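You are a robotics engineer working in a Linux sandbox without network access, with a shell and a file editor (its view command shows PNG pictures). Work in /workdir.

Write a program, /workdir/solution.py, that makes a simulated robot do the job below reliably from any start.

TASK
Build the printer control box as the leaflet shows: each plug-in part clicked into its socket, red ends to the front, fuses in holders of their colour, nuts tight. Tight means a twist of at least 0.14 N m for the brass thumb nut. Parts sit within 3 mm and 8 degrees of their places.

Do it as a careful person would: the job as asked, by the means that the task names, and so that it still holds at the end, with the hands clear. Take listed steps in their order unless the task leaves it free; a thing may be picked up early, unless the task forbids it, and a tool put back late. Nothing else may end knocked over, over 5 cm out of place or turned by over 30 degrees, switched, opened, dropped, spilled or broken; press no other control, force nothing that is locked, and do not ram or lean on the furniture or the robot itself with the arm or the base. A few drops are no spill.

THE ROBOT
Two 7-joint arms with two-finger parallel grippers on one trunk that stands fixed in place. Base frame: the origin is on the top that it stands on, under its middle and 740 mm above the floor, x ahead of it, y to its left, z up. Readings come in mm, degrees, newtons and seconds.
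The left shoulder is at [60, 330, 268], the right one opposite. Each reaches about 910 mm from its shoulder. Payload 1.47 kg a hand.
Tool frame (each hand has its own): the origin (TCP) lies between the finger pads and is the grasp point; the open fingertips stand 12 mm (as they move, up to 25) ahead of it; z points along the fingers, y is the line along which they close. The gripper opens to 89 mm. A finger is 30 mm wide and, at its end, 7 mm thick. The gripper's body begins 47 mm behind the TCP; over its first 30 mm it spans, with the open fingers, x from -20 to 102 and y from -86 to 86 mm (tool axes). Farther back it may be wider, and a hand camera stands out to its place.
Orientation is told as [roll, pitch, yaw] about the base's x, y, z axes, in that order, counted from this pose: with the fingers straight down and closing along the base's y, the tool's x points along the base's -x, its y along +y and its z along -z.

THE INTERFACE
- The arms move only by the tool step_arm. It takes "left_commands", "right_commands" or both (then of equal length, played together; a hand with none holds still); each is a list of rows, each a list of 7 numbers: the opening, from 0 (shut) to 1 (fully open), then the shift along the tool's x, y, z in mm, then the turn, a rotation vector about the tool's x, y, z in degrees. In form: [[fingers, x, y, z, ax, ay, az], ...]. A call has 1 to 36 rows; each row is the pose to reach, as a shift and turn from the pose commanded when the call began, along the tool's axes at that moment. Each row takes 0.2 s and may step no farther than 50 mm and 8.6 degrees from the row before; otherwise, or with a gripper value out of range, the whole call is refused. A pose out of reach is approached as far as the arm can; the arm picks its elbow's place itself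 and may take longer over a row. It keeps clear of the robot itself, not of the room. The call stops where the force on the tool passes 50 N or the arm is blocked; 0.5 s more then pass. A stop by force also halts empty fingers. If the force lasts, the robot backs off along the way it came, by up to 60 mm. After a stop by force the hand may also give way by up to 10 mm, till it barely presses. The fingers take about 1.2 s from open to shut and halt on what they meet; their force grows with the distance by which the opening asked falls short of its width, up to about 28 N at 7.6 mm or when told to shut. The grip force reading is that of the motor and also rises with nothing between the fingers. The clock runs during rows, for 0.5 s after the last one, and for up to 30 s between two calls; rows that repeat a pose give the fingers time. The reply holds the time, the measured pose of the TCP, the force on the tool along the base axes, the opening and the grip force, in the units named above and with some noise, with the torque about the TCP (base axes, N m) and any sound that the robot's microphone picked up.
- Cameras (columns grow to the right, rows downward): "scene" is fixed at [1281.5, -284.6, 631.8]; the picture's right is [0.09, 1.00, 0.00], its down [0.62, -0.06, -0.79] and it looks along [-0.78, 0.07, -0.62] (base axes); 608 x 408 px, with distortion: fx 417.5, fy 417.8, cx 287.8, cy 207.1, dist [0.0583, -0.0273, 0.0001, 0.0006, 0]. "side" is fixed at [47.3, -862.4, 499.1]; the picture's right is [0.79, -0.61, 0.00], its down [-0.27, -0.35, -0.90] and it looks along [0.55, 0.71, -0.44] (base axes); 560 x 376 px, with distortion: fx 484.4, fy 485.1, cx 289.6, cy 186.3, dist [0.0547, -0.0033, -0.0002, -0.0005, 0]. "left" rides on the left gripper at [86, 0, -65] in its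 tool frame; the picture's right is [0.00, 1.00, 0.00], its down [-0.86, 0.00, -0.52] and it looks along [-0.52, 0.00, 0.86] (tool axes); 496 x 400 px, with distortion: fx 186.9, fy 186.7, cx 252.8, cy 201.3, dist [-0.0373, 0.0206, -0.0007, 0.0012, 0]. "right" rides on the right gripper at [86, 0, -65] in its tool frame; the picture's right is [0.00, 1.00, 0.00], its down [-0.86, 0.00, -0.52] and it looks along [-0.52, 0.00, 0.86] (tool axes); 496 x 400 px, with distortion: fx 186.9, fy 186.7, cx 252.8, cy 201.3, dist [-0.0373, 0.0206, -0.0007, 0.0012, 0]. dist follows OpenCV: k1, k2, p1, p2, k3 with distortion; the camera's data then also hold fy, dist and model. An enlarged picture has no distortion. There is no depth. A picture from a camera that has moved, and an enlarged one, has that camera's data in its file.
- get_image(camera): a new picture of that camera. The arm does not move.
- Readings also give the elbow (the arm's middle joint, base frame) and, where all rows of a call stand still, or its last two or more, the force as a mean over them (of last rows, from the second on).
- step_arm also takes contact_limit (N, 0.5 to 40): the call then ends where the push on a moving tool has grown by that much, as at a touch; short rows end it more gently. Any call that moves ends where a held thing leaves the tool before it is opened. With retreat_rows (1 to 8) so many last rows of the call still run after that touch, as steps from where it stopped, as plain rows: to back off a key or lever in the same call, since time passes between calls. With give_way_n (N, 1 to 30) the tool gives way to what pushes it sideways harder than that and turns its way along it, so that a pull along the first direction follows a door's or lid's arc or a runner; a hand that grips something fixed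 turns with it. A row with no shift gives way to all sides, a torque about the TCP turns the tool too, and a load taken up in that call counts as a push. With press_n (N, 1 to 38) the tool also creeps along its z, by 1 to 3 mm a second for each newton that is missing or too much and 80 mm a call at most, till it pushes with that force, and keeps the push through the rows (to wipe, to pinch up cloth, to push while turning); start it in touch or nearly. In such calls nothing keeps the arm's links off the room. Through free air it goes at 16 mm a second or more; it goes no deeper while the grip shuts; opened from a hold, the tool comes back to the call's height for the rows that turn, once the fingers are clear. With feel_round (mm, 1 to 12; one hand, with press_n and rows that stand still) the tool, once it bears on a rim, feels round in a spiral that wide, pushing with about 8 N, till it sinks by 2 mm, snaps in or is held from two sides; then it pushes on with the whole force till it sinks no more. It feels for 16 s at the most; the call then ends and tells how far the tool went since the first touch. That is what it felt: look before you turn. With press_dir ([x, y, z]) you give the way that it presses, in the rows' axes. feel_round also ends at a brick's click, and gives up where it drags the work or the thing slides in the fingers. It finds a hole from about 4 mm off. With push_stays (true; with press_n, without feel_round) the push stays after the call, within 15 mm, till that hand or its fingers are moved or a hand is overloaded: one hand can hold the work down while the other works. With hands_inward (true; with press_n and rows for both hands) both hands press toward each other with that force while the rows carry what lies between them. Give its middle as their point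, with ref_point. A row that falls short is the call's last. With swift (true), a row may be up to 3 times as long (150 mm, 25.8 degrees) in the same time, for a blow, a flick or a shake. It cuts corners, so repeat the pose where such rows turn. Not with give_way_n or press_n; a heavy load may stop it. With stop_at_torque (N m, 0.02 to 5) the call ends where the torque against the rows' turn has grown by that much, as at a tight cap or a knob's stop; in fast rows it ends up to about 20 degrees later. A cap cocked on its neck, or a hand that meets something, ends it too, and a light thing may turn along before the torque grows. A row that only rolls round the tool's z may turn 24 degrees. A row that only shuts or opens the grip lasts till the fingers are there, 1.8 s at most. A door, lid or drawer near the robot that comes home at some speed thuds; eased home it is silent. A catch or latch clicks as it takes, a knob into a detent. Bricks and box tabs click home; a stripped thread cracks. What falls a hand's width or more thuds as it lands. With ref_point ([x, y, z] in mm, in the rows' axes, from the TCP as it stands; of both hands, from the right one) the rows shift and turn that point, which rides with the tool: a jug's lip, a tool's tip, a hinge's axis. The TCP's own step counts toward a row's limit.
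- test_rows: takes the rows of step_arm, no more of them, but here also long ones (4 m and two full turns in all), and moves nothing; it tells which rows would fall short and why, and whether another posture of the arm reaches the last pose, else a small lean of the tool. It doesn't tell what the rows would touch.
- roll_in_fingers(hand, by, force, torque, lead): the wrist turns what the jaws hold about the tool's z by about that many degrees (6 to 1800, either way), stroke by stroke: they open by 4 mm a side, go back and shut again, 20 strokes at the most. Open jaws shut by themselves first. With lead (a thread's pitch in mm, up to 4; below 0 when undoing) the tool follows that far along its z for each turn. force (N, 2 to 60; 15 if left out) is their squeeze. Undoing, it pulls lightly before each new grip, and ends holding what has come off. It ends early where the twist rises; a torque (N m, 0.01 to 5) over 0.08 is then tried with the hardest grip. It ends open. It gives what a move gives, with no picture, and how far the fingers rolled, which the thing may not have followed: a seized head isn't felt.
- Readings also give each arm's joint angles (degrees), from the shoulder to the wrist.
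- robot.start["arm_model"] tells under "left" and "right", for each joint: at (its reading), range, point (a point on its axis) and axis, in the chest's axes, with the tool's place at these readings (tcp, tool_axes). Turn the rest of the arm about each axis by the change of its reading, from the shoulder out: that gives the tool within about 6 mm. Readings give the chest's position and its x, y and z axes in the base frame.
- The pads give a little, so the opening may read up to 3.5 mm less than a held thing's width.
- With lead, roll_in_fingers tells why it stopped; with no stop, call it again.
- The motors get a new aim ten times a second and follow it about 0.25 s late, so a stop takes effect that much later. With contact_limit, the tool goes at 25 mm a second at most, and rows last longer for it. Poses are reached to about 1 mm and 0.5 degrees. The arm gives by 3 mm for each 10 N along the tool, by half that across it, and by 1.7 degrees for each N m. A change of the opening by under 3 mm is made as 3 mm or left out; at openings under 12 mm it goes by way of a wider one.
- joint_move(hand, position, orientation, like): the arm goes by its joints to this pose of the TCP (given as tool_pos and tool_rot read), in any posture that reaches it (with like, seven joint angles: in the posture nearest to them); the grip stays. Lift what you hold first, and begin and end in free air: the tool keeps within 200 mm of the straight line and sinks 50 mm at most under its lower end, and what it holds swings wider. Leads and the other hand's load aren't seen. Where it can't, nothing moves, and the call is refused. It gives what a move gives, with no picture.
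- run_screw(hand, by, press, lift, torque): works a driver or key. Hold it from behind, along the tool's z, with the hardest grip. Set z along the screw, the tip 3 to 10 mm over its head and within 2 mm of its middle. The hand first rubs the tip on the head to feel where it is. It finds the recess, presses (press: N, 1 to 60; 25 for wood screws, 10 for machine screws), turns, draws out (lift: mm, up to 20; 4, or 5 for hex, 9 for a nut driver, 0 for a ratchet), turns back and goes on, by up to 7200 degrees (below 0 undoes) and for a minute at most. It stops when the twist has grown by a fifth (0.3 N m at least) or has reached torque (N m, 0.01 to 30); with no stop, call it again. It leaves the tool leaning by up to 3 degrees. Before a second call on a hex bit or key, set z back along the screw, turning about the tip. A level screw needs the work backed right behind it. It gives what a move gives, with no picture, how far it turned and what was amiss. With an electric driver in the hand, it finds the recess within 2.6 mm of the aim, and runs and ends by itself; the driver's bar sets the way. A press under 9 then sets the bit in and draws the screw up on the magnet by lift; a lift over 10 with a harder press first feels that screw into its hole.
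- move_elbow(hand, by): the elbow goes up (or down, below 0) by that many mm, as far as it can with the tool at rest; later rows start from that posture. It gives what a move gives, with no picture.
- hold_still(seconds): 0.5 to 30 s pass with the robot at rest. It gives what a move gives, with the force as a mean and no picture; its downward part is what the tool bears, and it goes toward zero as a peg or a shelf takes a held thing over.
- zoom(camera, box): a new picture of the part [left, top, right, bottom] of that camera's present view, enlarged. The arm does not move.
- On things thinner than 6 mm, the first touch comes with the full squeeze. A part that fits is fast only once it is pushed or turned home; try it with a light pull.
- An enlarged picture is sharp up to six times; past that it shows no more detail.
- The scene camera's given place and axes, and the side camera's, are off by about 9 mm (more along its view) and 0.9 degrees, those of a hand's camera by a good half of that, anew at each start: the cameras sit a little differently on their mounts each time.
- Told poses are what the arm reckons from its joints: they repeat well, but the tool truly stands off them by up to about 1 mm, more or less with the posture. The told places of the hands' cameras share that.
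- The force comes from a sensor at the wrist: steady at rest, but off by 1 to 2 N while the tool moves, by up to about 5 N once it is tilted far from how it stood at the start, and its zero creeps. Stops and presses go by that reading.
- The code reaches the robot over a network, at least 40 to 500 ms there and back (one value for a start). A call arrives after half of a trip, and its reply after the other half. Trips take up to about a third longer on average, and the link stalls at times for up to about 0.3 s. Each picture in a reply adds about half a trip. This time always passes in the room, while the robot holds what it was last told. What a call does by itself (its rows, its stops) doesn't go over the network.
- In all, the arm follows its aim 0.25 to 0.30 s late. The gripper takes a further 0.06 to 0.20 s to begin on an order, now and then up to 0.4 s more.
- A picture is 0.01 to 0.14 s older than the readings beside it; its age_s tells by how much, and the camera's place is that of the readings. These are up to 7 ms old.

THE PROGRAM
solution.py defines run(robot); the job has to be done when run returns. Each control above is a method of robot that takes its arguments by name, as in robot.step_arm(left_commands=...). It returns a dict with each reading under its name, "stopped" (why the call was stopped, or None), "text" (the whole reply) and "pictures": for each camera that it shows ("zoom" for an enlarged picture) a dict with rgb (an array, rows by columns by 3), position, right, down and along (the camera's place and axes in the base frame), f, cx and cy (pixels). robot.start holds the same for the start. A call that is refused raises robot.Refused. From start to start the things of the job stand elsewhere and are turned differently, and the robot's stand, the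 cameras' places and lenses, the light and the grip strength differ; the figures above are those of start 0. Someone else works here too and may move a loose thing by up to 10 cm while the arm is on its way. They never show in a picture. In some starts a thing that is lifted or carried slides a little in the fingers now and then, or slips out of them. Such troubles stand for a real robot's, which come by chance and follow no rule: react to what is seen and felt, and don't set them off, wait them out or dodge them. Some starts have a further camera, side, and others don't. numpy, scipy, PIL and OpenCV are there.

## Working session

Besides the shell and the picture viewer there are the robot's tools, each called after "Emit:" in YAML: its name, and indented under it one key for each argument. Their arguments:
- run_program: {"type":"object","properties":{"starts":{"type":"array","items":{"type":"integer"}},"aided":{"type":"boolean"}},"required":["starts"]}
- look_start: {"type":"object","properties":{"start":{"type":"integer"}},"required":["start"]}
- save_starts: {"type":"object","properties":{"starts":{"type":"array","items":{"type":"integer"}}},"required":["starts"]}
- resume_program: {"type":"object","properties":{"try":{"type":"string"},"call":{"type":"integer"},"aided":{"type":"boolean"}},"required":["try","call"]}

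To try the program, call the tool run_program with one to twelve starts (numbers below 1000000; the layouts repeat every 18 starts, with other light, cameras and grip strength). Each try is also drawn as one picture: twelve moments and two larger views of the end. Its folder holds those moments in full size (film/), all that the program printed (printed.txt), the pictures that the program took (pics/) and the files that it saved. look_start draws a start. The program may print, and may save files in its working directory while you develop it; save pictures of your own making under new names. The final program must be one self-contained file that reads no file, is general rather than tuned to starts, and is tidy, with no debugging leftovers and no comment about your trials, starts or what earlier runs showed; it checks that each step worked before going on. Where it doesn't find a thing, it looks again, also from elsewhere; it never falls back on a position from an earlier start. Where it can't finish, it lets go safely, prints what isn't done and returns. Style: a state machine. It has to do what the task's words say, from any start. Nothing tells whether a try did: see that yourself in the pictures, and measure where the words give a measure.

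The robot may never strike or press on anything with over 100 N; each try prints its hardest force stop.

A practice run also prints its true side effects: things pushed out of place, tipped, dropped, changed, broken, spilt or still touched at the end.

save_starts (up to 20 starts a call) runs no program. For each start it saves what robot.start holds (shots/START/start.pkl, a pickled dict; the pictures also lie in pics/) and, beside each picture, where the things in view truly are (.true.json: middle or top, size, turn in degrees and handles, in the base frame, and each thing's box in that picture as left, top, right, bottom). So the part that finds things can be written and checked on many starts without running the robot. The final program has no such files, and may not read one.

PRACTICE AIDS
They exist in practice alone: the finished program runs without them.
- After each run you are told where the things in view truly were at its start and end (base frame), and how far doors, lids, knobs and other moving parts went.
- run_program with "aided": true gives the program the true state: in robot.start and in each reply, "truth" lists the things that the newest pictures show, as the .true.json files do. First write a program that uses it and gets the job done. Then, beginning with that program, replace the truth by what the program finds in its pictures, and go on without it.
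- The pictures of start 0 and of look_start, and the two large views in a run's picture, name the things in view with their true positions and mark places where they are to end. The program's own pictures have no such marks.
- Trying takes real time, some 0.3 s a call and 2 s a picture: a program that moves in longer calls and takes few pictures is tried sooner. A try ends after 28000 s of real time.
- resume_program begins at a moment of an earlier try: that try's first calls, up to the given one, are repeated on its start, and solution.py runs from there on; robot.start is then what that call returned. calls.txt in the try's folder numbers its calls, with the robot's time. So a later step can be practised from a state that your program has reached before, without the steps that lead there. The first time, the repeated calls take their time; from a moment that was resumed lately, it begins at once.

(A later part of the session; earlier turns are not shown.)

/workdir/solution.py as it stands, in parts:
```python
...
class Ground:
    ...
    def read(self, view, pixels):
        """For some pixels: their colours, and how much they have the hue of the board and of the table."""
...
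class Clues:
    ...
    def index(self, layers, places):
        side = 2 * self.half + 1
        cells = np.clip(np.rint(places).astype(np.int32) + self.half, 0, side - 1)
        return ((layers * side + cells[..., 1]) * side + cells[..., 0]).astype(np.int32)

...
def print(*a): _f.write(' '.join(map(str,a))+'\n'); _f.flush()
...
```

```bash
cd /workdir && grep "#183" runs/012_start0/log.txt; grep -n "heard" runs/012_start0/log.txt | cut -c1-200; ls runs/012_start0; sed -n 183,186p runs/012_start0/calls.txt | cut -c1-400; cat runs/012_start0/printed.txt | head -20; awk '/#14[0-9] /{f=1} /#158 /{f=0} f' runs/012_start0/log.txt | sed -e 's/right joints allow a turn[^|]*//' | cut -c1-220
```

```text
   #183 307s fit/fit step {'press_n': 36} (-40.0 28.8 45.8) e  F (0.0 -0.2 1.4) Mz 0.01 w 12.9 right joints allow a turn about the tool's z of: [160.0, -240.0] | heard: snap | stops so far: 1, the hardest at 62 N | stopped in row 4 (right hand): the force on the tool passed its limit at 62 N (the readings are from after the stop); the commanded pose is now the measured one
217:   #183 307s fit/fit step {'press_n': 36} (-40.0 28.8 45.8) e  F (0.0 -0.2 1.4) Mz 0.01 w 12.9 right joints allow a turn about the tool's z of: [160.0, -240.0] | heard: snap | stops so far: 1, the
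calls.txt
film
film.png
log.txt
pics
pics.pkl
printed.txt
snap
solution.py
183 306.8 s step_arm
184 308.4 s step_arm
185 310.1 s step_arm
186 310.6 s zoom
   #141 241s take/set_opening step  (-337.3 107.6 68.6) e  F (-0.1 0.5 -0.1) Mz 0.01 w 22.8 
   #142 243s travel/swing_to join  (-332.1 128.9 62.5) e  F (0.0 0.6 0.6) Mz 0.02 w 22.8 
   pic 64 take
  refind 1.02 d(0.0 0.6 0.5)(0.2 -0.1 0.2) (-341.9 96.7 8.3) t94 y74 err(1.2 0.7 0.8) tt95
   #144 246s take/take step {'contact_limit': 4} (-331.2 128.7 45.7) e  F (-0.2 0.3 -0.1) Mz 0.02 w 22.8 
   #145 247s take/trim step {'contact_limit': 5} (-331.3 128.8 45.9) e  F (-0.3 0.4 0.0) Mz 0.03 w 22.8 
   #146 249s take/take step {'contact_limit': 4} (-331.8 129.0 33.5) e  F (-0.4 0.5 0.3) Mz 0.05 w 22.8 
   #147 250s take/take step {'contact_limit': 3} (-331.9 129.2 30.2) e  F (-0.3 0.6 0.1) Mz 0.03 w 22.8 
   #148 252s take/set_opening step  (-331.8 129.5 30.2) e  F (-0.2 0.4 0.1) Mz 0.03 w 13.2 
   #149 254s take/take step  (-331.5 129.4 36.8) e  F (-0.2 0.5 0.1) Mz 0.03 w 13.2 
   #150 255s take/rise step  (-331.9 129.2 68.8) e  F (-0.3 0.0 0.1) Mz 0.02 w 13.2 
   pic 65 study_hold
  study_hold 0.48 d(tool)(-0.4 0.7 -0.1)(0.7 0.2 0.1) w13.2 err(1.1 0.0 0.6) tt95
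driver 1: there is no clear way
   #152 258s let_go/set_opening step  (-332.0 129.3 68.6) e  F (-0.4 0.1 0.0) Mz 0.03 w 18.2 
   #153 259s recover/rise step  (-332.3 128.9 100.6) e  F (0.1 0.4 0.3) Mz 0.00 w 18.2 
== driver 1 call 153 t 259 cpu 39
   #154 262s inspect/set_opening step  (-332.3 128.9 100.3) e  F (0.0 0.5 0.1) Mz 0.01 w 88.8 
   #155 264s travel/swing_to join  (-141.7 6.8 72.4) e  F (-0.1 -0.2 0.2) Mz 0.01 w 88.8 
   pic 66 close_views
   #157 268s travel/swing_to join  (-141.1 4.7 72.1) e  F (0.0 0.6 0.0) Mz 0.01 w 88.8 
   pic 67 close_views
  inspect 0.79 (-143.5 5.0 0.4) t1 y1 err(-0.1 -0.8 0.6) tt0
  plan w13 open23 1/0 c1.3 -> driver 1
   #159 271s take/set_opening step  (-141.2 4.8 72.0) e  F (0.0 0.5 -0.2) Mz 0.01 w 22.4 
   #160 273s travel/swing_to join  (-140.0 6.9 69.8) e  F (-0.1 0.4 -0.4) Mz 0.02 w 22.4 
   pic 68 take
  refind 1.01 d(0.4 -0.1 -0.0)(0.2 0.2 -0.3) (-143.1 5.0 0.4) t1 y0 err(0.4 -0.9 0.6) tt0
   #162 275s take/take step {'contact_limit': 4} (-139.2 5.5 49.6) e  F (-0.2 0.1 0.2) Mz 0.01 w 22.4 
   #163 276s take/trim step {'contact_limit': 5} (-139.5 5.4 49.7) e  F (0.1 0.4 0.2) Mz 0.01 w 22.4 
   #164 278s take/trim step {'contact_limit': 5} (-139.5 5.4 49.6) e  F (-0.1 0.5 0.2) Mz 0.00 w 22.4 
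   #165 279s take/take step {'contact_limit': 4} (-139.5 5.7 40.8) e  F (0.2 0.3 0.2) Mz 0.01 w 22.4 
   #166 281s take/take step {'contact_limit': 3} (-139.6 6.1 37.5) e  F (-0.4 0.3 -0.1) Mz 0.01 w 22.4 
   #167 283s take/set_opening step  (-139.5 6.2 37.7) e  F (-0.4 0.2 0.1) Mz 0.01 w 12.9 
   #168 285s take/take step  (-139.6 5.8 43.3) e  F (0.0 0.3 0.2) Mz 0.00 w 12.9 
   #169 286s take/rise step  (-139.7 6.4 76.0) e  F (-0.2 0.1 -0.1) Mz 0.00 w 12.9 
   pic 69 study_hold
  study_hold 0.69 d(tool)(0.3 0.5 -0.1)(0.6 -0.5 -0.3) w12.9 err(0.5 -0.4 1.0) tt0
   #171 288s carry/travel step  (-139.3 6.8 125.7) e  F (0.0 0.7 0.2) Mz 0.00 w 12.9 
   #172 290s travel/swing_to join  (-41.9 28.2 125.6) e  F (-0.4 0.3 -0.2) Mz 0.00 w 12.9 
   #173 292s carry/travel step  (-42.5 28.1 67.6) e  F (-0.3 0.9 0.2) Mz 0.02 w 12.9 
   pic 70 study_hold
  study_hold 0.71 d(tool)(-0.1 0.6 -0.2)(0.4 -0.0 0.0) w12.9 err(0.4 -1.4 0.8) tt0
   pic 71 refind_host
  refind_host 0.64 d(0.2 0.2 -0.1)(0.0 -0.0 -0.0) (0.8 0.3 10.5) t0 y-0 err(1.0 -0.5 0.6) tt0
   #176 295s fit/fit step {'contact_limit': 4} (-42.1 28.8 57.5) e  F (-0.2 0.4 0.3) Mz 0.01 w 12.9 
   #177 296s fit/trim step {'contact_limit': 5} (-41.8 29.1 59.1) e  F (-0.2 0.4 0.5) Mz 0.01 w 12.9 
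   #178 297s fit/trim step {'contact_limit': 5} (-42.1 29.0 57.6) e  F (-0.1 0.4 0.2) Mz 0.00 w 12.9 
   #179 300s fit/fit step {'contact_limit': 4} (-41.6 29.0 54.2) e  F (-0.4 -0.3 0.3) Mz 0.00 w 12.9 | stopped in row 7 (right hand): the force on the tool changed by as much as was asked; the commanded pose now lies on 
   #180 302s fit/fit step {'press_n': 8} (-40.7 28.9 54.3) e  F (-2.7 -1.7 7.9) Mz -0.01 w 12.9 
   #181 303s fit/fit step {'press_n': 16} (-40.7 29.1 54.3) e  F (-6.6 -2.9 16.3) Mz -0.03 w 12.9 
   #182 305s fit/fit step {'press_n': 26} (-40.5 29.2 54.0) e  F (-11.4 -4.8 26.6) Mz -0.01 w 12.9 
   #183 307s fit/fit step {'press_n': 36} (-40.0 28.8 45.8) e  F (0.0 -0.2 1.4) Mz 0.01 w 12.9 | heard: snap | stops so far: 1, the hardest at 62 N | stopped in row 4 (right hand): the force on the tool passed its limit 
  fit -> -3.364384878982783 clicked False
   #184 308s let_go/set_opening step  (-40.0 28.9 45.8) e  F (0.2 0.6 0.5) Mz 0.01 w 18.2 | stops so far: 1, the hardest at 62 N
   #185 310s fit/rise step  (-40.2 29.2 78.1) e  F (-0.4 0.4 0.4) Mz 0.00 w 18.2 | stops so far: 1, the hardest at 62 N
   pic 72 fit
  refind 0.55 d(0.6 0.7 -0.0)(-0.1 0.1 0.1) (-43.0 28.2 8.8) t0 y0 err(3.5 -1.0 -3.0) tt0
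== driver 2 call 186 t 310 cpu 40
   #187 313s inspect/set_opening step  (-40.2 29.2 77.5) e  F (-0.3 0.5 0.4) Mz 0.00 w 88.8 | stops so far: 1, the hardest at 62 N
   #188 316s travel/swing_to join  (-266.4 -48.8 87.0) e  F (-0.5 0.3 0.0) Mz 0.03 w 88.8 stops so far: 1, the hardest at 62 N
   pic 73 close_views
   #190 319s travel/swing_to join  (-268.3 -47.6 86.5) e  F (-0.5 0.5 0.5) Mz 0.02 w 88.8 stops so far: 1, the hardest at 62 N
   pic 74 close_views
  inspect 1.13 (-278.6 -52.2 8.3) t94 y8 err(0.2 0.2 0.9) tt95
  plan w13 open23 19/75 c8.6 -> (91.4 -109.0 0.0) t0 y-118
   #192 323s take/set_opening step  (-269.3 -48.6 86.6) e  F (-0.2 0.2 0.5) Mz 0.01 w 23.1 | stops so far: 1, the hardest at 62 N
   #193 326s travel/swing_to join  (-245.0 -45.1 62.3) e  F (-0.7 0.2 0.3) Mz 0.02 w 23.1 stops so far: 1, the hardest at 62 N
   pic 75 take
  refind 1.00 d(-0.0 0.2 -0.3)(0.1 -0.1 0.1) (-278.9 -52.5 8.4) t94 y7 err(-0.1 -0.0 0.9) tt95
   #195 328s take/take step {'contact_limit': 4} (-246.6 -45.2 45.8) e  F (-0.6 0.2 0.3) Mz 0.03 w 23.1 | stops so far: 1, the hardest at 62 N
   #196 329s take/trim step {'contact_limit': 5} (-245.3 -45.2 46.0) e  F (-0.6 -0.1 0.3) Mz 0.01 w 23.1 | stops so far: 1, the hardest at 62 N
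   #197 330s take/trim step {'contact_limit': 5} (-245.4 -45.2 46.0) e  F (-0.7 -0.2 0.4) Mz 0.01 w 23.1 | stops so far: 1, the hardest at 62 N
   #198 332s take/take step {'contact_limit': 4} (-245.5 -44.0 33.4) e  F (-0.4 0.5 0.4) Mz 0.04 w 23.1 | stops so far: 1, the hardest at 62 N
   #199 334s take/take step {'contact_limit': 3} (-245.8 -44.3 30.3) e  F (-0.1 0.7 0.4) Mz 0.05 w 23.1 | stops so far: 1, the hardest at 62 N
   #200 336s take/set_opening step  (-245.7 -44.3 30.3) e  F (-0.1 0.5 0.5) Mz 0.04 w 13.2 | stops so far: 1, the hardest at 62 N
   #201 338s take/take step  (-245.6 -44.0 36.5) e  F (-0.5 0.2 0.1) Mz 0.02 w 13.2 | stops so far: 1, the hardest at 62 N
   #202 339s take/rise step  (-245.5 -44.6 69.1) e  F (-0.5 0.0 0.2) Mz 0.02 w 13.2 | stops so far: 1, the hardest at 62 N
   pic 76 study_hold
  study_hold 0.52 d(tool)(0.3 0.9 0.0)(0.3 -0.1 0.4) w13.2 err(0.5 -0.5 0.5) tt95
driver 2: there is no clear way
   #204 341s let_go/set_opening step  (-245.4 -44.5 68.8) e  F (-0.6 0.0 0.4) Mz 0.02 w 18.2 | stops so far: 1, the hardest at 62 N
   #205 343s recover/rise step  (-245.3 -45.6 100.7) e  F (-0.6 0.1 0.4) Mz 0.01 w 18.2 | stops so far: 1, the hardest at 62 N
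== driver 2 call 205 t 343 cpu 41
   #206 345s inspect/set_opening step  (-245.2 -45.1 100.7) e  F (-0.5 0.2 0.3) Mz 0.01 w 88.4 | stops so far: 1, the hardest at 62 N
   #207 348s travel/swing_to join  (36.8 -93.2 69.2) e  F (-0.3 0.3 0.5) Mz 0.01 w 88.4 stops so far: 1, the hardest at 62 N
   pic 77 close_views
   #209 351s travel/swing_to join  (35.1 -96.4 68.7) e  F (-0.6 0.7 0.3) Mz 0.00 w 88.4 stops so far: 1, the hardest at 62 N
   pic 78 close_views
  inspect 0.99 (34.4 -105.6 9.0) t94 y96 err(0.8 -0.9 1.5) tt95
  plan w13 open23 1/5 c3.1 -> (-98.4 -111.9 7.5) t90 y136
   #211 357s take/set_opening step  (35.2 -96.4 68.7) e  F (-0.6 1.1 0.3) Mz 0.01 w 22.8 | stops so far: 1, the hardest at 62 N
   #212 359s travel/swing_to join  (32.8 -78.8 64.2) e  F (-0.3 0.5 0.2) Mz 0.01 w 22.8 stops so far: 1, the hardest at 62 N
   pic 79 take
  refind 1.03 d(0.0 -0.4 0.1)(0.0 0.1 0.0) (34.0 -105.5 9.0) t94 y96 err(0.4 -0.8 1.5) tt95
   #214 362s take/take step {'contact_limit': 4} (33.0 -78.7 43.2) e  F (-0.4 0.3 0.2) Mz 0.01 w 22.8 | stops so far: 1, the hardest at 62 N
   #215 363s take/trim step {'contact_limit': 5} (32.1 -78.5 43.5) e  F (-0.5 0.2 0.1) Mz 0.00 w 22.8 | stops so far: 1, the hardest at 62 N
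   #216 364s take/trim step {'contact_limit': 5} (33.2 -78.6 43.4) e  F (-0.3 0.4 0.0) Mz 0.00 w 22.8 | stops so far: 1, the hardest at 62 N
   #217 366s take/take step {'contact_limit': 4} (33.5 -78.5 35.6) e  F (-0.5 0.2 0.6) Mz 0.00 w 22.8 | stops so far: 1, the hardest at 62 N
   #218 367s take/take step {'contact_limit': 3} (33.3 -78.8 32.7) e  F (-0.3 0.1 0.6) Mz 0.00 w 22.8 | stops so far: 1, the hardest at 62 N
   #219 369s take/set_opening step  (33.3 -78.8 32.8) e  F (-0.5 0.2 0.5) Mz 0.01 w 12.9 | stops so far: 1, the hardest at 62 N
   #220 371s take/take step  (33.6 -78.6 38.1) e  F (-0.7 0.1 0.1) Mz 0.00 w 12.9 | stops so far: 1, the hardest at 62 N
   #221 372s take/rise step  (32.5 -78.6 70.1) e  F (-0.3 0.3 0.1) Mz 0.00 w 12.9 | stops so far: 1, the hardest at 62 N
   pic 80 study_hold
  study_hold 0.57 d(tool)(0.3 0.2 0.2)(0.0 -0.1 0.1) w12.9 err(-0.1 -0.9 0.6) tt95
   #223 376s travel/swing_to join  (-122.8 -104.3 58.7) e  F (-0.2 0.2 -0.1) Mz 0.00 w 12.9 stops so far: 1, the hardest at 62 N
   pic 81 study_hold
  study_hold 0.50 d(tool)(-0.1 -0.0 0.0)(0.0 -0.3 -0.0) w12.9 err(0.4 -1.1 1.1) tt91
   #225 378s set_down/set_down step {'contact_limit': 4} (-123.2 -104.4 35.9) e  F (-0.5 0.4 0.3) Mz 0.00 w 12.9 | stops so far: 1, the hardest at 62 N
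   #226 381s set_down/set_down step {'contact_limit': 2.5} (-121.8 -104.2 33.9) e  F (-0.7 0.1 0.8) Mz 0.01 w 12.9 | stops so far: 1, the hardest at 62 N | stopped in row 7 (right hand): the force on the tool changed by 
   #227 382s let_go/set_opening step  (-122.8 -104.1 33.8) e  F (-0.4 0.3 0.0) Mz 0.01 w 22.8 | stops so far: 1, the hardest at 62 N
   #228 384s set_down/rise step  (-122.9 -104.0 65.6) e  F (-0.6 0.0 0.0) Mz 0.00 w 22.8 | stops so far: 1, the hardest at 62 N
   #229 386s inspect/set_opening step  (-123.0 -104.0 65.6) e  F (-0.3 0.0 0.4) Mz 0.00 w 88.8 | stops so far: 1, the hardest at 62 N
   #230 388s go_to_any/travel step  (-122.3 -104.1 69.0) e  F (-0.4 0.4 0.2) Mz 0.00 w 88.8 | stops so far: 1, the hardest at 62 N
   #231 390s travel/swing_to join  (-105.4 -107.9 69.6) e  F (-0.2 0.5 0.5) Mz 0.00 w 88.8 stops so far: 1, the hardest at 62 N
   pic 82 close_views
   #233 393s travel/swing_to join  (-107.6 -111.5 68.8) e  F (-0.2 0.9 0.5) Mz 0.01 w 88.8 stops so far: 1, the hardest at 62 N
   pic 83 close_views
  inspect 0.97 (-98.9 -112.0 8.3) t94 y163 err(0.5 -0.9 0.9) tt95
  plan w13 open23 54/40 c6.7 -> (-108.6 -109.0 0.0) t0 y-118
   #235 397s take/set_opening step  (-107.5 -111.5 68.7) e  F (-0.6 0.5 0.6) Mz 0.00 w 22.8 | stops so far: 1, the hardest at 62 N
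   #236 398s take/travel step  (-107.9 -111.0 159.6) e  F (-0.3 0.5 0.3) Mz 0.00 w 22.8 | stops so far: 1, the hardest at 62 N
   #237 402s travel/swing_to join  (-130.4 -102.6 159.2) e  F (-0.2 0.5 0.9) Mz -0.04 w 22.8 stops so far: 1, the hardest at 62 N
   #238 405s take/travel step  (-129.6 -101.6 61.4) e  F (0.2 0.5 0.5) Mz -0.05 w 22.8 | stops so far: 1, the hardest at 62 N
   pic 84 take
  refind 0.86 d(0.1 0.0 0.8)(0.3 -0.0 -0.1) (-99.6 -111.8 8.3) t94 y165 err(-0.3 -0.7 0.9) tt95
   #240 407s take/take step {'contact_limit': 4} (-130.7 -102.0 44.7) e  F (0.3 1.0 0.6) Mz -0.11 w 22.8 | stops so far: 1, the hardest at 62 N
   #241 409s take/trim step {'contact_limit': 5} (-130.7 -102.0 44.7) e  F (0.3 0.8 0.7) Mz -0.09 w 22.8 | stops so far: 1, the hardest at 62 N
   #242 410s take/trim step {'contact_limit': 5} (-130.8 -102.0 43.4) e  F (0.3 0.9 0.5) Mz -0.10 w 22.8 | stops so far: 1, the hardest at 62 N
   #243 412s take/take step {'contact_limit': 4} (-130.7 -102.2 32.1) e  F (0.1 0.5 0.6) Mz -0.06 w 22.8 | stops so far: 1, the hardest at 62 N
   #244 414s take/take step {'contact_limit': 3} (-130.8 -101.5 28.8) e  F (0.0 0.9 1.0) Mz -0.09 w 22.8 | stops so far: 1, the hardest at 62 N
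   #245 415s take/set_opening step  (-130.9 -101.7 28.8) e  F (0.1 0.9 1.0) Mz -0.10 w 13.2 | stops so far: 1, the hardest at 62 N
   #246 417s take/take step  (-131.0 -101.8 35.4) e  F (0.3 0.8 0.6) Mz -0.09 w 13.2 | stops so far: 1, the hardest at 62 N
   #247 418s take/rise step  (-130.9 -102.2 66.9) e  F (0.1 0.8 0.7) Mz -0.08 w 13.2 | stops so far: 1, the hardest at 62 N
   pic 85 study_hold
  study_hold 0.69 d(tool)(0.2 0.5 0.0)(0.3 0.0 -0.2) w13.2 err(-0.4 -0.6 0.1) tt95
driver 2: joint_move was refused: it found no way there; nothing moved
   #249 422s let_go/set_opening step  (-130.7 -102.3 66.8) e  F (0.1 0.7 0.5) Mz -0.08 w 18.2 | stops so far: 1, the hardest at 62 N
   #250 424s recover/rise step  (-130.6 -102.3 98.7) e  F (-0.1 0.8 0.5) Mz -0.07 w 18.2 | stops so far: 1, the hardest at 62 N
== driver 2 call 250 t 424 cpu 45
   #251 426s inspect/set_opening step  (-130.4 -102.2 98.8) e  F (-0.1 0.6 0.9) Mz -0.05 w 88.8 | stops so far: 1, the hardest at 62 N
   #252 430s travel/swing_to join  (-110.5 -107.4 106.5) e  F (-0.4 0.4 0.0) Mz 0.00 w 88.8 stops so far: 1, the hardest at 62 N
   pic 86 close_views
   #254 434s travel/swing_to join  (-108.0 -109.7 107.4) e  F (-0.6 0.6 0.2) Mz 0.01 w 88.8 stops so far: 1, the hardest at 62 N
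   pic 87 close_views
driver 2: the part is not where it was seen
   #256 436s recover/rise step  (-108.1 -109.8 139.7) e  F (-0.3 0.5 -0.4) Mz 0.00 w 88.8 | stops so far: 1, the hardest at 62 N
== driver 3 call 256 t 436 cpu 45
   #257 438s travel/swing_to join  (-266.2 -49.9 107.6) e  F (-0.3 0.7 0.1) Mz 0.01 w 88.8 stops so far: 1, the hardest at 62 N
   pic 88 close_views
   #259 442s travel/swing_to join  (-268.4 -48.2 107.6) e  F (-0.3 0.4 0.0) Mz 0.00 w 88.8 stops so far: 1, the hardest at 62 N
   pic 89 close_views
driver 3: the part is not where it was seen
   #261 445s recover/rise step  (-268.7 -48.3 139.8) e  F (-0.7 0.8 0.0) Mz 0.00 w 88.8 | stops so far: 1, the hardest at 62 N
== driver 3 call 261 t 445 cpu 45
   #262 447s travel/swing_to join  (-340.4 108.6 107.5) e  F (-0.3 1.1 0.3) Mz 0.00 w 88.8 stops so far: 1, the hardest at 62 N
   pic 90 close_views
   #264 450s travel/swing_to join  (-337.2 107.8 107.4) e  F (-0.5 0.4 -0.2) Mz 0.01 w 88.8 stops so far: 1, the hardest at 62 N
   pic 91 close_views
driver 3: the part is not where it was seen
   #266 453s recover/rise step  (-337.1 107.8 139.8) e  F (-0.2 0.8 0.2) Mz 0.00 w 88.8 | stops so far: 1, the hardest at 62 N
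== driver 3 call 266 t 453 cpu 46
   #267 456s travel/swing_to join  (-28.2 139.4 106.9) e  F (-0.5 0.8 -0.1) Mz 0.00 w 88.8 stops so far: 1, the hardest at 62 N
   pic 92 close_views
   #269 460s travel/swing_to join  (-31.3 139.2 107.0) e  F (-0.2 0.5 0.2) Mz 0.00 w 88.8 stops so far: 1, the hardest at 62 N
   pic 93 close_views
driver 3: the part is not where it was seen
   #271 463s recover/rise step  (-30.3 139.3 138.2) e  F (-0.5 0.6 0.0) Mz 0.01 w 88.8 | stops so far: 1, the hardest at 62 N
== driver 4 call 271 t 463 cpu 46
   #272 465s travel/swing_to join  (-111.8 -112.0 106.9) e  F (-0.2 0.7 0.0) Mz 0.01 w 88.8 stops so far: 1, the hardest at 62 N
   pic 94 close_views
   #274 469s travel/swing_to join  (-108.0 -110.8 106.7) e  F (-0.2 1.4 -0.4) Mz 0.00 w 88.8 stops so far: 1, the hardest at 62 N
   pic 95 close_views
driver 4: the part is not where it was seen
   #276 471s recover/rise step  (-108.5 -111.0 139.1) e  F (-0.4 0.8 0.0) Mz 0.00 w 88.8 | stops so far: 1, the hardest at 62 N
== driver 4 call 276 t 471 cpu 46
   #277 473s travel/swing_to join  (-107.9 -110.9 106.2) e  F (-0.4 0.9 0.0) Mz 0.00 w 88.8 stops so far: 1, the hardest at 62 N
   pic 96 close_views
   #279 477s travel/swing_to join  (-108.0 -107.7 107.4) e  F (-0.5 0.8 0.2) Mz 0.00 w 88.8 stops so far: 1, the hardest at 62 N
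   pic 97 close_views
driver 4: the part is not where it was seen
   #281 479s recover/rise step  (-108.3 -107.7 139.0) e  F (-0.4 0.8 0.0) Mz 0.00 w 88.8 | stops so far: 1, the hardest at 62 N
== driver 4 call 281 t 479 cpu 46
   #282 481s travel/swing_to join  (-108.2 -108.0 106.6) e  F (-0.1 0.7 0.2) Mz 0.00 w 88.8 stops so far: 1, the hardest at 62 N
   pic 98 close_views
   #284 484s travel/swing_to join  (-108.3 -110.9 106.2) e  F (-0.7 0.7 0.0) Mz 0.00 w 88.8 stops so far: 1, the hardest at 62 N
   pic 99 close_views
driver 4: the part is not where it was seen
   #286 487s recover/rise step  (-108.2 -110.6 138.8) e  F (-0.6 0.8 -0.2) Mz 0.00 w 88.8 | stops so far: 1, the hardest at 62 N
== driver 5 call 286 t 487 cpu 47
   #287 488s travel/swing_to join  (-108.7 -111.4 106.2) e  F (0.0 1.0 0.1) Mz 0.00 w 88.8 stops so far: 1, the hardest at 62 N
   pic 100 close_views
   #289 492s travel/swing_to join  (-108.2 -107.5 106.3) e  F (-0.3 0.9 0.1) Mz 0.00 w 88.8 stops so far: 1, the hardest at 62 N
   pic 101 close_views
driver 5: the part is not where it was seen
   #291 495s recover/rise step  (-108.1 -107.5 138.7) e  F (-0.2 0.8 0.2) Mz 0.00 w 88.8 | stops so far: 1, the hardest at 62 N
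== driver 5 call 291 t 495 cpu 47
   #292 496s travel/swing_to join  (-108.8 -107.6 107.0) e  F (-0.5 0.7 0.4) Mz 0.00 w 88.8 stops so far: 1, the hardest at 62 N
   pic 102 close_views
   #294 500s travel/swing_to join  (-108.0 -111.2 106.9) e  F (-0.4 1.0 -0.3) Mz 0.00 w 88.8 stops so far: 1, the hardest at 62 N
   pic 103 close_views
driver 5: the part is not where it was seen
END 500.1 cpu 47.463759739
```

```bash
cd /workdir && cat > dev/e1.py <<'EOF'
import numpy as np, re
from scipy.spatial.transform import Rotation
DOWN=np.diag([-1.,1,-1])
def run(robot):
    f=open('log.txt','w')
    r=robot.start; R=Rotation.from_euler('xyz',r['right_tool_rot'],degrees=True).as_matrix()@DOWN
    p0=np.array(r['right_tool_pos']); F0=np.array(r['right_contact_force']); c=np.zeros(3)
    print(list(r.keys()),file=f)
    def tr(r):
        t=[x for x in r.get('truth') or [] if 'driver' in x['name']]
        if not t: return ''
        x=min(t,key=lambda x:np.linalg.norm(np.array(x['centre'])-p0)); return np.round(np.array(x['centre'])-p0,1), x.get('tilt')
    def step(d,**k):
        nonlocal c
        c=c+d; r=robot.step_arm(right_commands=[[0,*(R.T@d*s),0,0,0] for s in (0.5,1,1)],**k)
        F=np.array(r['right_contact_force'])-F0
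        print(np.round(c,1),np.round(np.array(r['right_tool_pos'])-p0,1),np.round(F,1),r['right_torque'],r['right_tool_rot'],tr(r),[l for l in r['text'].split('\n') if re.match('heard|stop',l)],file=f,flush=True)
        return F,r
    F=np.zeros(3)
    for i in range(40):
        F,r=step(np.array([F[0]*0.2,F[1]*0.2,-0.7]))
        if F[2]>42 or r['stopped']: break
    for i in range(30):
        F,r=step(np.array([F[0]*0.2,F[1]*0.2,1.5 if F[2]>0 else 0.7]))
        if F[2]<-38 or r['stopped'] or c[2]>6: break
EOF
cp dev/e1.py solution.py
```

```text
(no output)
```

Emit:
resume_program:
  try: "012_start0"
  call: 178
  aided: true

```text
start 0: the program ran to its end; ended at 413 s after 70 calls; force stops 0; side effects: cb driver5 is still touched; picture: runs/013_start0/film.png
truly, at the start (base frame, mm): green mainboard middle [332.0, -96.0, 31.0], turned -2.0 degrees; cable grommet middle [464.0, -117.0, 23.0], turned 2.0 degrees; cable grommet middle [496.0, -316.0, 23.0], turned 134.0 degrees; control box lid middle [782.0, -116.0, 33.0], turned -2.0 degrees; stepper driver middle [198.0, -90.0, 19.0], turned 69.0 degrees; stepper driver middle [262.0, -249.0, 19.0], turned 11.0 degrees; stepper driver middle [260.0, -345.0, 7.0], turned 137.0 degrees; stepper driver middle [562.0, -306.0, 19.0], turned 90.0 degrees; stepper driver middle [390.0, -199.0, 23.0], turned -2.0 degrees; terminal block middle [175.0, -200.0, 18.0], turned -14.0 degrees; terminal block middle [353.0, -320.0, 18.0], turned -44.0 degrees; terminal block middle [360.0, -201.0, 18.0], turned 61.0 degrees; red fuse middle [665.0, -281.0, 22.0], turned -2.0 degrees; yellow fuse middle [715.0, -283.0, 22.0], turned -2.0 degrees; wifi module middle [748.0, -332.0,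 21.0], turned 45.0 degrees; blue relay middle [914.0, -277.0, 9.0], turned -97.0 degrees
truly, at the end (base frame, mm): green mainboard middle [531.0, -210.0, 46.0], turned -3.0 degrees; cable grommet middle [464.0, -117.0, 23.0], turned 2.0 degrees; cable grommet middle [496.0, -316.0, 23.0], turned 134.0 degrees; control box lid middle [782.0, -116.0, 33.0], turned -2.0 degrees; stepper driver middle [241.0, -78.0, 19.0], turned -59.0 degrees; stepper driver middle [263.0, -249.0, 19.0], turned 11.0 degrees; stepper driver middle [481.0, -47.0, 19.0], turned 37.0 degrees; stepper driver middle [562.0, -306.0, 19.0], turned 90.0 degrees; stepper driver middle [486.0, -181.0, 49.0], turned -3.0 degrees; terminal block middle [175.0, -200.0, 18.0], turned -14.0 degrees; terminal block middle [353.0, -320.0, 18.0], turned -44.0 degrees; terminal block middle [360.0, -201.0, 18.0], turned 61.0 degrees; red fuse middle [665.0, -281.0, 22.0], turned -2.0 degrees; yellow fuse middle [715.0, -283.0, 22.0], turned -2.0 degrees; wifi module middle [748.0, -332.0, 21.0], turned 45.0 degrees; blue relay middle [914.0, -277.0, 9.0], turned -97.0 degrees
```

```bash
cd /workdir && cat runs/013_start0/log.txt | sed -e 's/array//; s/  */ /g' | cut -c1-200 | head -75
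```

```text
['stopped', 'text', 'time_s', 'left_tool_pos', 'left_tool_rot', 'left_contact_force', 'left_torque', 'left_grip_width', 'left_grasp_force', 'left_joint angles', 'left_elbow', 'right_tool_pos', 'right_
[ 0. 0. -0.7] [0.1 0. 0.2] [-0.1 0. 0.1] [-0.07, -0.02, 0.0] [0.8, 0.5, 177.7] (([ -4.7, -0.1, -27. ]), 0) []
[-0. 0. -1.4] [-0.2 0. -0.8] [0. 0.2 0. ] [-0.09, -0.01, 0.0] [0.8, 0.5, 177.7] (([ -4.7, -0.1, -28. ]), 0) []
[-0. 0. -2.1] [-0.1 -0.1 -2.1] [ 0.1 0.1 -0.1] [-0.07, 0.01, 0.01] [0.8, 0.5, 177.7] (([ -4.7, -0.1, -29. ]), 0) []
[ 0. 0.1 -2.8] [-0.1 -0.1 -2. ] [ 0.4 0. -0.2] [-0.07, 0.04, 0.01] [0.8, 0.5, 177.7] (([ -4.7, -0.1, -29. ]), 0) []
[ 0.1 0.1 -3.5] [ 0.7 -0.2 -3.4] [ 0. 0.1 -0.1] [-0.07, -0.02, 0.01] [0.8, 0.5, 177.7] (([ -3.7, -0.1, -30. ]), 0) []
[ 0.1 0.1 -4.2] [ 1. -0.1 -3.4] [-0.2 -0.5 2.4] [-0.05, -0.03, 0.01] [0.8, 0.6, 177.7] (([ -2.7, -0.1, -30. ]), 0) []
[ 0. -0. -4.9] [ 0.9 -0.1 -3.5] [ 0.2 -0.3 2.6] [-0.06, -0.02, 0.0] [0.8, 0.6, 177.7] (([ -2.7, -0.1, -30. ]), 0) []
[ 0.1 -0.1 -5.6] [ 0.7 -0.3 -3.6] [0.5 0.6 3.9] [-0.09, -0.03, 0.01] [0.8, 0.7, 177.7] (([ -3.7, -0.1, -30. ]), 0) []
[ 0.2 0. -6.3] [ 0.8 -0.3 -3.7] [-1.1 -0.8 5.1] [-0.06, 0.02, 0.01] [0.8, 0.5, 177.7] (([ -3.7, -0.1, -30. ]), 0) []
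[-0. -0.1 -7. ] [ 0.9 -0.2 -3.7] [-2.2 -0.9 7.4] [-0.1, 0.03, -0.01] [0.8, 0.5, 177.7] (([ -2.7, -0.1, -30. ]), 0) []
[-0.5 -0.3 -7.7] [ 0.8 -0.2 -3.7] [-1.2 0.2 8. ] [-0.13, 0.02, 0.0] [0.8, 0.7, 177.7] (([ -2.7, -0.1, -30. ]), 0) []
[-0.7 -0.3 -8.4] [ 0.9 -0.2 -3.7] [-1.1 0. 8. ] [-0.09, 0.01, 0.01] [0.8, 0.7, 177.7] (([ -2.7, -0.1, -30. ]), 0) []
[-0.9 -0.3 -9.1] [ 0.9 -0.2 -3.7] [-2.3 -0.2 10.1] [-0.12, 0.03, 0.0] [0.8, 0.7, 177.7] (([ -2.7, -0.1, -30. ]), 0) []
[-1.4 -0.3 -9.8] [ 0.8 -0.2 -3.7] [-1.4 -0.5 11.5] [-0.15, 0.06, 0.02] [0.8, 0.8, 177.7] (([ -2.7, -0.1, -30. ]), 1) []
[ -1.7 -0.4 -10.5] [ 0.8 -0.2 -3.7] [-2.6 -0.7 13.4] [-0.17, 0.05, 0.01] [0.8, 0.8, 177.7] (([ -2.7, -0.1, -30. ]), 1) []
[ -2.2 -0.5 -11.2] [ 0.8 -0.2 -3.7] [-0.7 -0.8 12.7] [-0.15, 0.05, 0.03] [0.7, 0.9, 177.7] (([ -2.7, -0.1, -30. ]), 1) []
[ -2.3 -0.7 -11.9] [ 0.8 -0.1 -3.7] [-1.4 -1.1 14.7] [-0.17, 0.1, 0.02] [0.7, 0.9, 177.7] (([ -2.7, -0.1, -30. ]), 1) []
[ -2.6 -0.9 -12.6] [ 0.8 -0.1 -3.8] [-2.3 -0.5 16.4] [-0.07, 0.1, 0.02] [0.7, 0.9, 177.8] (([ -2.7, -0.1, -30. ]), 1) []
[ -3.1 -1. -13.3] [ 0.8 -0.1 -3.8] [-2.4 -0.4 16.3] [-0.09, 0.08, 0.03] [0.7, 1.0, 177.8] (([ -2.7, -0.1, -30. ]), 1) []
[ -3.6 -1.1 -14. ] [ 0.7 -0.1 -3.8] [-1.6 -0.7 17.5] [-0.11, 0.07, 0.04] [0.6, 1.0, 177.8] (([ -2.7, -0.1, -30. ]), 1) []
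[ -3.9 -1.2 -14.7] [ 0.7 -0.1 -3.8] [-2.5 -0.9 19.4] [-0.13, 0.09, 0.04] [0.6, 1.1, 177.8] (([ -2.7, -0.1, -30. ]), 1) []
[ -4.4 -1.4 -15.4] [ 0.6 -0.1 -3.8] [-0.5 -0.9 18.6] [-0.12, 0.08, 0.05] [0.6, 1.2, 177.8] (([ -2.7, -0.1, -30. ]), 1) []
[ -4.5 -1.6 -16.1] [ 0.6 -0.1 -3.8] [-1.1 0.3 20.2] [-0.11, 0.07, 0.03] [0.5, 1.2, 177.8] (([ -2.7, -0.1, -30. ]), 1) []
[ -4.7 -1.5 -16.8] [ 0.6 -0.2 -3.8] [-1.9 0.1 22.1] [-0.12, 0.12, 0.03] [0.5, 1.3, 177.8] (([ -2.7, -0.1, -30. ]), 1) []
[ -5.1 -1.5 -17.5] [ 0.6 -0.2 -3.8] [-2.1 0. 22.3] [-0.12, 0.09, 0.04] [0.5, 1.3, 177.8] (([ -2.7, -0.1, -30. ]), 1) []
[ -5.5 -1.5 -18.2] [ 0.5 -0.2 -3.9] [-1.1 -0.5 23.6] [-0.09, 0.11, 0.06] [0.5, 1.3, 177.8] (([ -3.7, -0.1, -31. ]), 1) []
[ -5.7 -1.6 -18.9] [ 0.5 -0.1 -3.9] [-2.3 -0.9 25.6] [-0.09, 0.09, 0.06] [0.5, 1.4, 177.8] (([ -3.7, -0.1, -31. ]), 1) []
[ -6.2 -1.8 -19.6] [ 0.5 -0.1 -3.9] [-2. -0.8 25.4] [-0.1, 0.11, 0.06] [0.5, 1.4, 177.8] (([ -3.7, -0.1, -31. ]), 1) []
[ -6.6 -2. -20.3] [ 0.4 -0.3 -3.6] [-1. -1.2 26.6] [-0.1, 0.14, 0.06] [0.4, 1.5, 177.8] (([ -3.7, -0.1, -31. ]), 1) []
[ -6.8 -2.2 -21. ] [ 0.4 -0.2 -3.6] [-2.1 -1.4 28.7] [-0.13, 0.11, 0.06] [0.4, 1.5, 177.8] (([ -3.7, -0.1, -31. ]), 1) []
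[ -7.2 -2.5 -21.7] [ 0.4 -0.2 -3.7] [-1.9 0. 28.3] [-0.09, 0.1, 0.05] [0.4, 1.6, 177.8] (([ -3.7, -0.1, -31. ]), 1) []
[ -7.6 -2.5 -22.4] [ 0.4 -0.2 -4.1] [-2.6 -0.2 29.4] [-0.11, 0.1, 0.08] [0.4, 1.6, 177.5] (([ -3.7, -0.1, -31. ]), 1) []
[ -8.1 -2.5 -23.1] [ 0.4 0. -4.3] [-1.2 -0.1 29.6] [-0.15, 0.07, 0.08] [0.4, 1.8, 177.5] (([ -3.7, -0.1, -31. ]), 1) []
[ -8.3 -2.5 -23.8] [ 0.4 0. -4.7] [-1.9 -0.3 30.9] [-0.16, 0.06, 0.08] [0.4, 1.8, 177.5] (([ -3.7, -0.1, -31. ]), 2) []
[ -8.7 -2.6 -24.5] [ 0.5 0.1 -5. ] [-2.1 -0.5 31.5] [-0.16, 0.08, 0.08] [0.4, 1.8, 177.5] (([ -3.7, -0.1, -31. ]), 2) []
[ -9.1 -2.7 -25.2] [ -2. -0.9 -12.2] [ 0.1 0.1 21.9] [-0.08, 0.16, 0.05] [0.4, 1.2, 177.4] (([ -5.7, -1.1, -35. ]), 0) ['heard: snap']
[ -9.1 -2.7 -25.9] [ -2.1 -0.9 -12.2] [ 0.1 0.1 21.6] [-0.08, 0.16, 0.04] [0.4, 1.2, 177.4] (([ -5.7, -1.1, -35. ]), 0) []
[ -9.1 -2.7 -26.6] [ -2.1 -0.9 -12.2] [-0.9 -0.3 23.8] [-0.07, 0.17, 0.04] [0.4, 1.2, 177.4] (([ -5.7, -1.1, -35. ]), 0) []
[ -9.3 -2.7 -27.3] [ -2.1 -0.8 -12.2] [ 0.2 -0.6 25. ] [-0.09, 0.2, 0.05] [0.4, 1.3, 177.4] (([ -5.7, -1.1, -35. ]), 0) []
[ -9.2 -2.8 -28. ] [ -2.1 -0.8 -12.2] [ 0.1 -0.5 25.2] [-0.09, 0.18, 0.04] [0.4, 1.3, 177.4] (([ -5.7, -1.1, -35. ]), 0) []
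[ -9.2 -2.9 -26.5] [ -2.2 -0.8 -12.2] [ 1.2 -0.4 22.7] [-0.06, 0.14, 0.04] [0.4, 1.3, 177.4] (([ -5.7, -1.1, -35. ]), 0) []
[ -9. -3. -25.] [ -2.1 -0.8 -12.2] [ 0.3 0. 21.7] [-0.04, 0.17, 0.03] [0.3, 1.2, 177.4] (([ -5.7, -1.1, -35. ]), 0) []
[ -8.9 -3. -23.5] [ -2.2 -0.8 -12.2] [ 2.1 0.8 17.4] [-0.03, 0.07, 0.04] [0.3, 1.2, 177.4] (([ -5.7, -1.1, -35. ]), 0) []
[ -8.5 -2.9 -22. ] [ -2.3 -0.9 -12.2] [ 3.3 1.3 15.2] [-0.02, 0.06, 0.05] [0.3, 1.2, 177.4] (([ -5.7, -1.1, -35. ]), 0) []
[ -7.8 -2.6 -20.5] [ -2.3 -0.9 -12.1] [ 3.5 1.9 11.8] [0.0, 0.01, 0.05] [0.3, 1.2, 177.4] (([ -5.7, -1.1, -35. ]), 0) []
[ -7.1 -2.2 -19. ] [ -2.3 -0.9 -12.2] [ 1.8 0.6 11. ] [0.01, -0.04, 0.06] [0.4, 1.1, 177.4] (([ -5.7, -1.1, -35. ]), 0) []
[ -6.8 -2.1 -17.5] [ -2.4 -1. -12.1] [3.6 1.4 6.6] [0.01, -0.11, 0.07] [0.4, 1.1, 177.4] (([ -5.7, -1.1, -35. ]), 0) []
[ -6.1 -1.8 -16. ] [ -2.4 -1. -12.1] [2.9 1.6 5.3] [0.04, -0.11, 0.06] [0.4, 1.1, 177.4] (([ -5.7, -1.1, -35. ]), 0) []
[ -5.5 -1.5 -14.5] [ -2.4 -1. -12.1] [4.5 0.8 1.4] [0.01, -0.18, 0.08] [0.5, 1.1, 177.4] (([ -5.7, -1.1, -35. ]), 0) []
[ -4.6 -1.3 -13. ] [ -2.4 -1.1 -12.1] [3.3 1.1 0.2] [0.0, -0.21, 0.07] [0.5, 1.0, 177.4] (([ -5.7, -1.1, -35. ]), 0) []
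[ -3.9 -1.1 -11.5] [ -2.3 -1.8 -11.2] [ 3.2 0.8 -1.3] [0.02, -0.12, 0.06] [0.6, 0.8, 177.4] (([ -5.7, -2.1, -34. ]), 0) []
[ -3.3 -1. -10.8] [ -2.2 -1.8 -10.8] [ 3. 0.1 -1.7] [0.0, -0.13, 0.07] [0.7, 0.7, 177.4] (([ -5.7, -2.1, -34. ]), 0) []
[ -2.7 -0.9 -10.1] [ -2. -1.7 -10.4] [ 0.8 -0.2 -1.1] [0.02, -0.06, 0.06] [0.7, 0.5, 177.4] (([ -5.7, -2.1, -33. ]), 1) []
[-2.5 -1. -9.4] [-2. -1.7 -9.6] [ 0.4 -0.1 -0.6] [0.0, -0.01, 0.05] [0.7, 0.5, 177.4] (([ -5.7, -2.1, -33. ]), 1) []
[-2.4 -1. -8.7] [-2.1 -1.6 -8.7] [ 0. -0.1 -0.7] [-0.02, -0.04, 0.04] [0.7, 0.5, 177.4] (([ -5.7, -2.1, -32. ]), 1) []
[-2.4 -1. -8. ] [-2. -1.5 -8.4] [ 0.2 -0.3 -0.8] [0.01, 0.0, 0.03] [0.7, 0.5, 177.4] (([ -5.7, -2.1, -31. ]), 1) []
[-2.4 -1.1 -7.3] [-1.8 -1.3 -7.3] [ 0.1 -0.1 -0.7] [-0.02, -0.01, 0.02] [0.8, 0.5, 177.4] (([ -5.7, -2.1, -30. ]), 1) []
[-2.4 -1.1 -6.6] [-2. -1.4 -6.5] [-0.2 -0.1 -0.8] [-0.02, -0.05, 0.03] [0.7, 0.5, 177.4] (([ -5.7, -2.1, -29. ]), 1) []
[-2.4 -1.1 -5.9] [-2. -1.5 -5.7] [-0.2 0. -0.8] [-0.03, -0.04, 0.01] [0.8, 0.5, 177.3] (([ -5.7, -1.1, -29. ]), 1) []
[-2.5 -1.1 -5.2] [-2. -1.5 -5.2] [-0.4 0.2 -0.6] [-0.07, -0.04, 0.0] [0.8, 0.5, 177.3] (([ -5.7, -1.1, -28. ]), 1) []
[-2.5 -1.1 -4.5] [-2. -1.5 -4.4] [-0.4 0.3 -1.1] [-0.09, -0.04, 0.0] [0.8, 0.5, 177.3] (([ -5.7, -1.1, -27. ]), 1) []
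[-2.6 -1. -3.8] [-2.1 -1.3 -3.8] [-0.4 0.4 -0.8] [-0.09, -0.04, 0.0] [0.8, 0.5, 177.3] (([ -5.7, -1.1, -27. ]), 1) []
[-2.7 -0.9 -3.1] [-2.3 -1.4 -3.1] [-0.4 0.2 -0.7] [-0.08, -0.04, 0.0] [0.8, 0.5, 177.3] (([ -5.7, -1.1, -26. ]), 1) []
[-2.8 -0.9 -2.4] [-2.1 -1.3 -2.5] [-0.5 0.3 -0.6] [-0.09, -0.06, 0.01] [0.8, 0.5, 177.3] (([ -5.7, -1.1, -25. ]), 1) []
[-2.9 -0.8 -1.7] [-2.3 -1.2 -1.9] [-0.3 0.3 -0.6] [-0.1, -0.03, 0.0] [0.8, 0.5, 177.3] (([ -5.7, -1.1, -25. ]), 1) []
[-2.9 -0.8 -1. ] [-2.5 -1.3 -1.1] [-0.2 0.1 -0.7] [-0.06, -0.01, 0.01] [0.8, 0.5, 177.3] (([ -5.7, -1.1, -24. ]), 1) []
[-3. -0.8 -0.3] [-2.4 -1.4 -0.6] [-0.2 0.3 -0.7] [-0.08, -0.02, 0.0] [0.8, 0.5, 177.3] (([ -6.7, -1.1, -23. ]), 1) []
[-3. -0.7 0.4] [-2.4 -1.2 0.1] [-0.9 -0.1 -0.7] [-0.04, -0.11, 0.01] [0.8, 0.5, 177.3] (([ -6.7, -1.1, -23. ]), 1) []
[-3.2 -0.7 1.1] [-2.6 -1.2 0.8] [-0.6 0.4 -0.6] [-0.11, -0.08, 0.01] [0.8, 0.5, 177.3] (([ -6.7, -1.1, -22. ]), 1) []
[-3.3 -0.6 1.8] [-2.5 -1.1 1.5] [-0.8 0.5 -1. ] [-0.12, -0.11, 0.0] [0.8, 0.5, 177.3] (([ -6.7, -1.1, -21. ]), 1) []
```

```bash
cd /workdir && python3 - <<'EOF'
s=open('dev/e1.py').read()
s=s[:s.index("    F=np.zeros(3)\n    for")]+'''    F,r=step(np.array([-1.8,-0.6,0]))
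    for i in range(40):
        F,r=step(np.array([0,0,-0.6]))
        if F[2]>34 or r['stopped'] or 'snap' in r['text']: break
    for i in range(4):
        F,r=step(np.array([0,0,-0.6]))
'''
s=s.replace("r['right_torque'],r['right_tool_rot'],","").replace("    print(list(r.keys()),file=f)\n","")
open('solution.py','w').write(s)
EOF
```

```text
(no output)
```

Emit:
resume_program:
  try: "012_start0"
  call: 178
  aided: true

```text
start 0: the program ran to its end; ended at 365 s after 41 calls; force stops 0; side effects: cb driver5 is still touched; picture: runs/014_start0/film.png
truly, at the start (base frame, mm): green mainboard middle [332.0, -96.0, 31.0], turned -2.0 degrees; cable grommet middle [464.0, -117.0, 23.0], turned 2.0 degrees; cable grommet middle [496.0, -316.0, 23.0], turned 134.0 degrees; control box lid middle [782.0, -116.0, 33.0], turned -2.0 degrees; stepper driver middle [198.0, -90.0, 19.0], turned 69.0 degrees; stepper driver middle [262.0, -249.0, 19.0], turned 11.0 degrees; stepper driver middle [260.0, -345.0, 7.0], turned 137.0 degrees; stepper driver middle [562.0, -306.0, 19.0], turned 90.0 degrees; stepper driver middle [390.0, -199.0, 23.0], turned -2.0 degrees; terminal block middle [175.0, -200.0, 18.0], turned -14.0 degrees; terminal block middle [353.0, -320.0, 18.0], turned -44.0 degrees; terminal block middle [360.0, -201.0, 18.0], turned 61.0 degrees; red fuse middle [665.0, -281.0, 22.0], turned -2.0 degrees; yellow fuse middle [715.0, -283.0, 22.0], turned -2.0 degrees; wifi module middle [748.0, -332.0, 21.0], turned 45.0 degrees; blue relay middle [914.0, -277.0, 9.0], turned -97.0 degrees
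truly, at the end (base frame, mm): green mainboard middle [534.0, -209.0, 33.0], turned -3.0 degrees; cable grommet middle [464.0, -117.0, 23.0], turned 2.0 degrees; cable grommet middle [496.0, -316.0, 23.0], turned 134.0 degrees; control box lid middle [782.0, -116.0, 33.0], turned -2.0 degrees; stepper driver middle [241.0, -78.0, 19.0], turned -59.0 degrees; stepper driver middle [263.0, -248.0, 19.0], turned 11.0 degrees; stepper driver middle [481.0, -47.0, 19.0], turned 37.0 degrees; stepper driver middle [563.0, -306.0, 19.0], turned 90.0 degrees; stepper driver middle [489.0, -180.0, 35.0], turned -2.0 degrees; terminal block middle [175.0, -200.0, 18.0], turned -14.0 degrees; terminal block middle [353.0, -320.0, 18.0], turned -44.0 degrees; terminal block middle [360.0, -201.0, 18.0], turned 61.0 degrees; red fuse middle [665.0, -281.0, 22.0], turned -2.0 degrees; yellow fuse middle [715.0, -283.0, 22.0], turned -2.0 degrees; wifi module middle [748.0, -332.0, 21.0], turned 45.0 degrees; blue relay middle [914.0, -277.0, 9.0], turned -97.0 degrees
```

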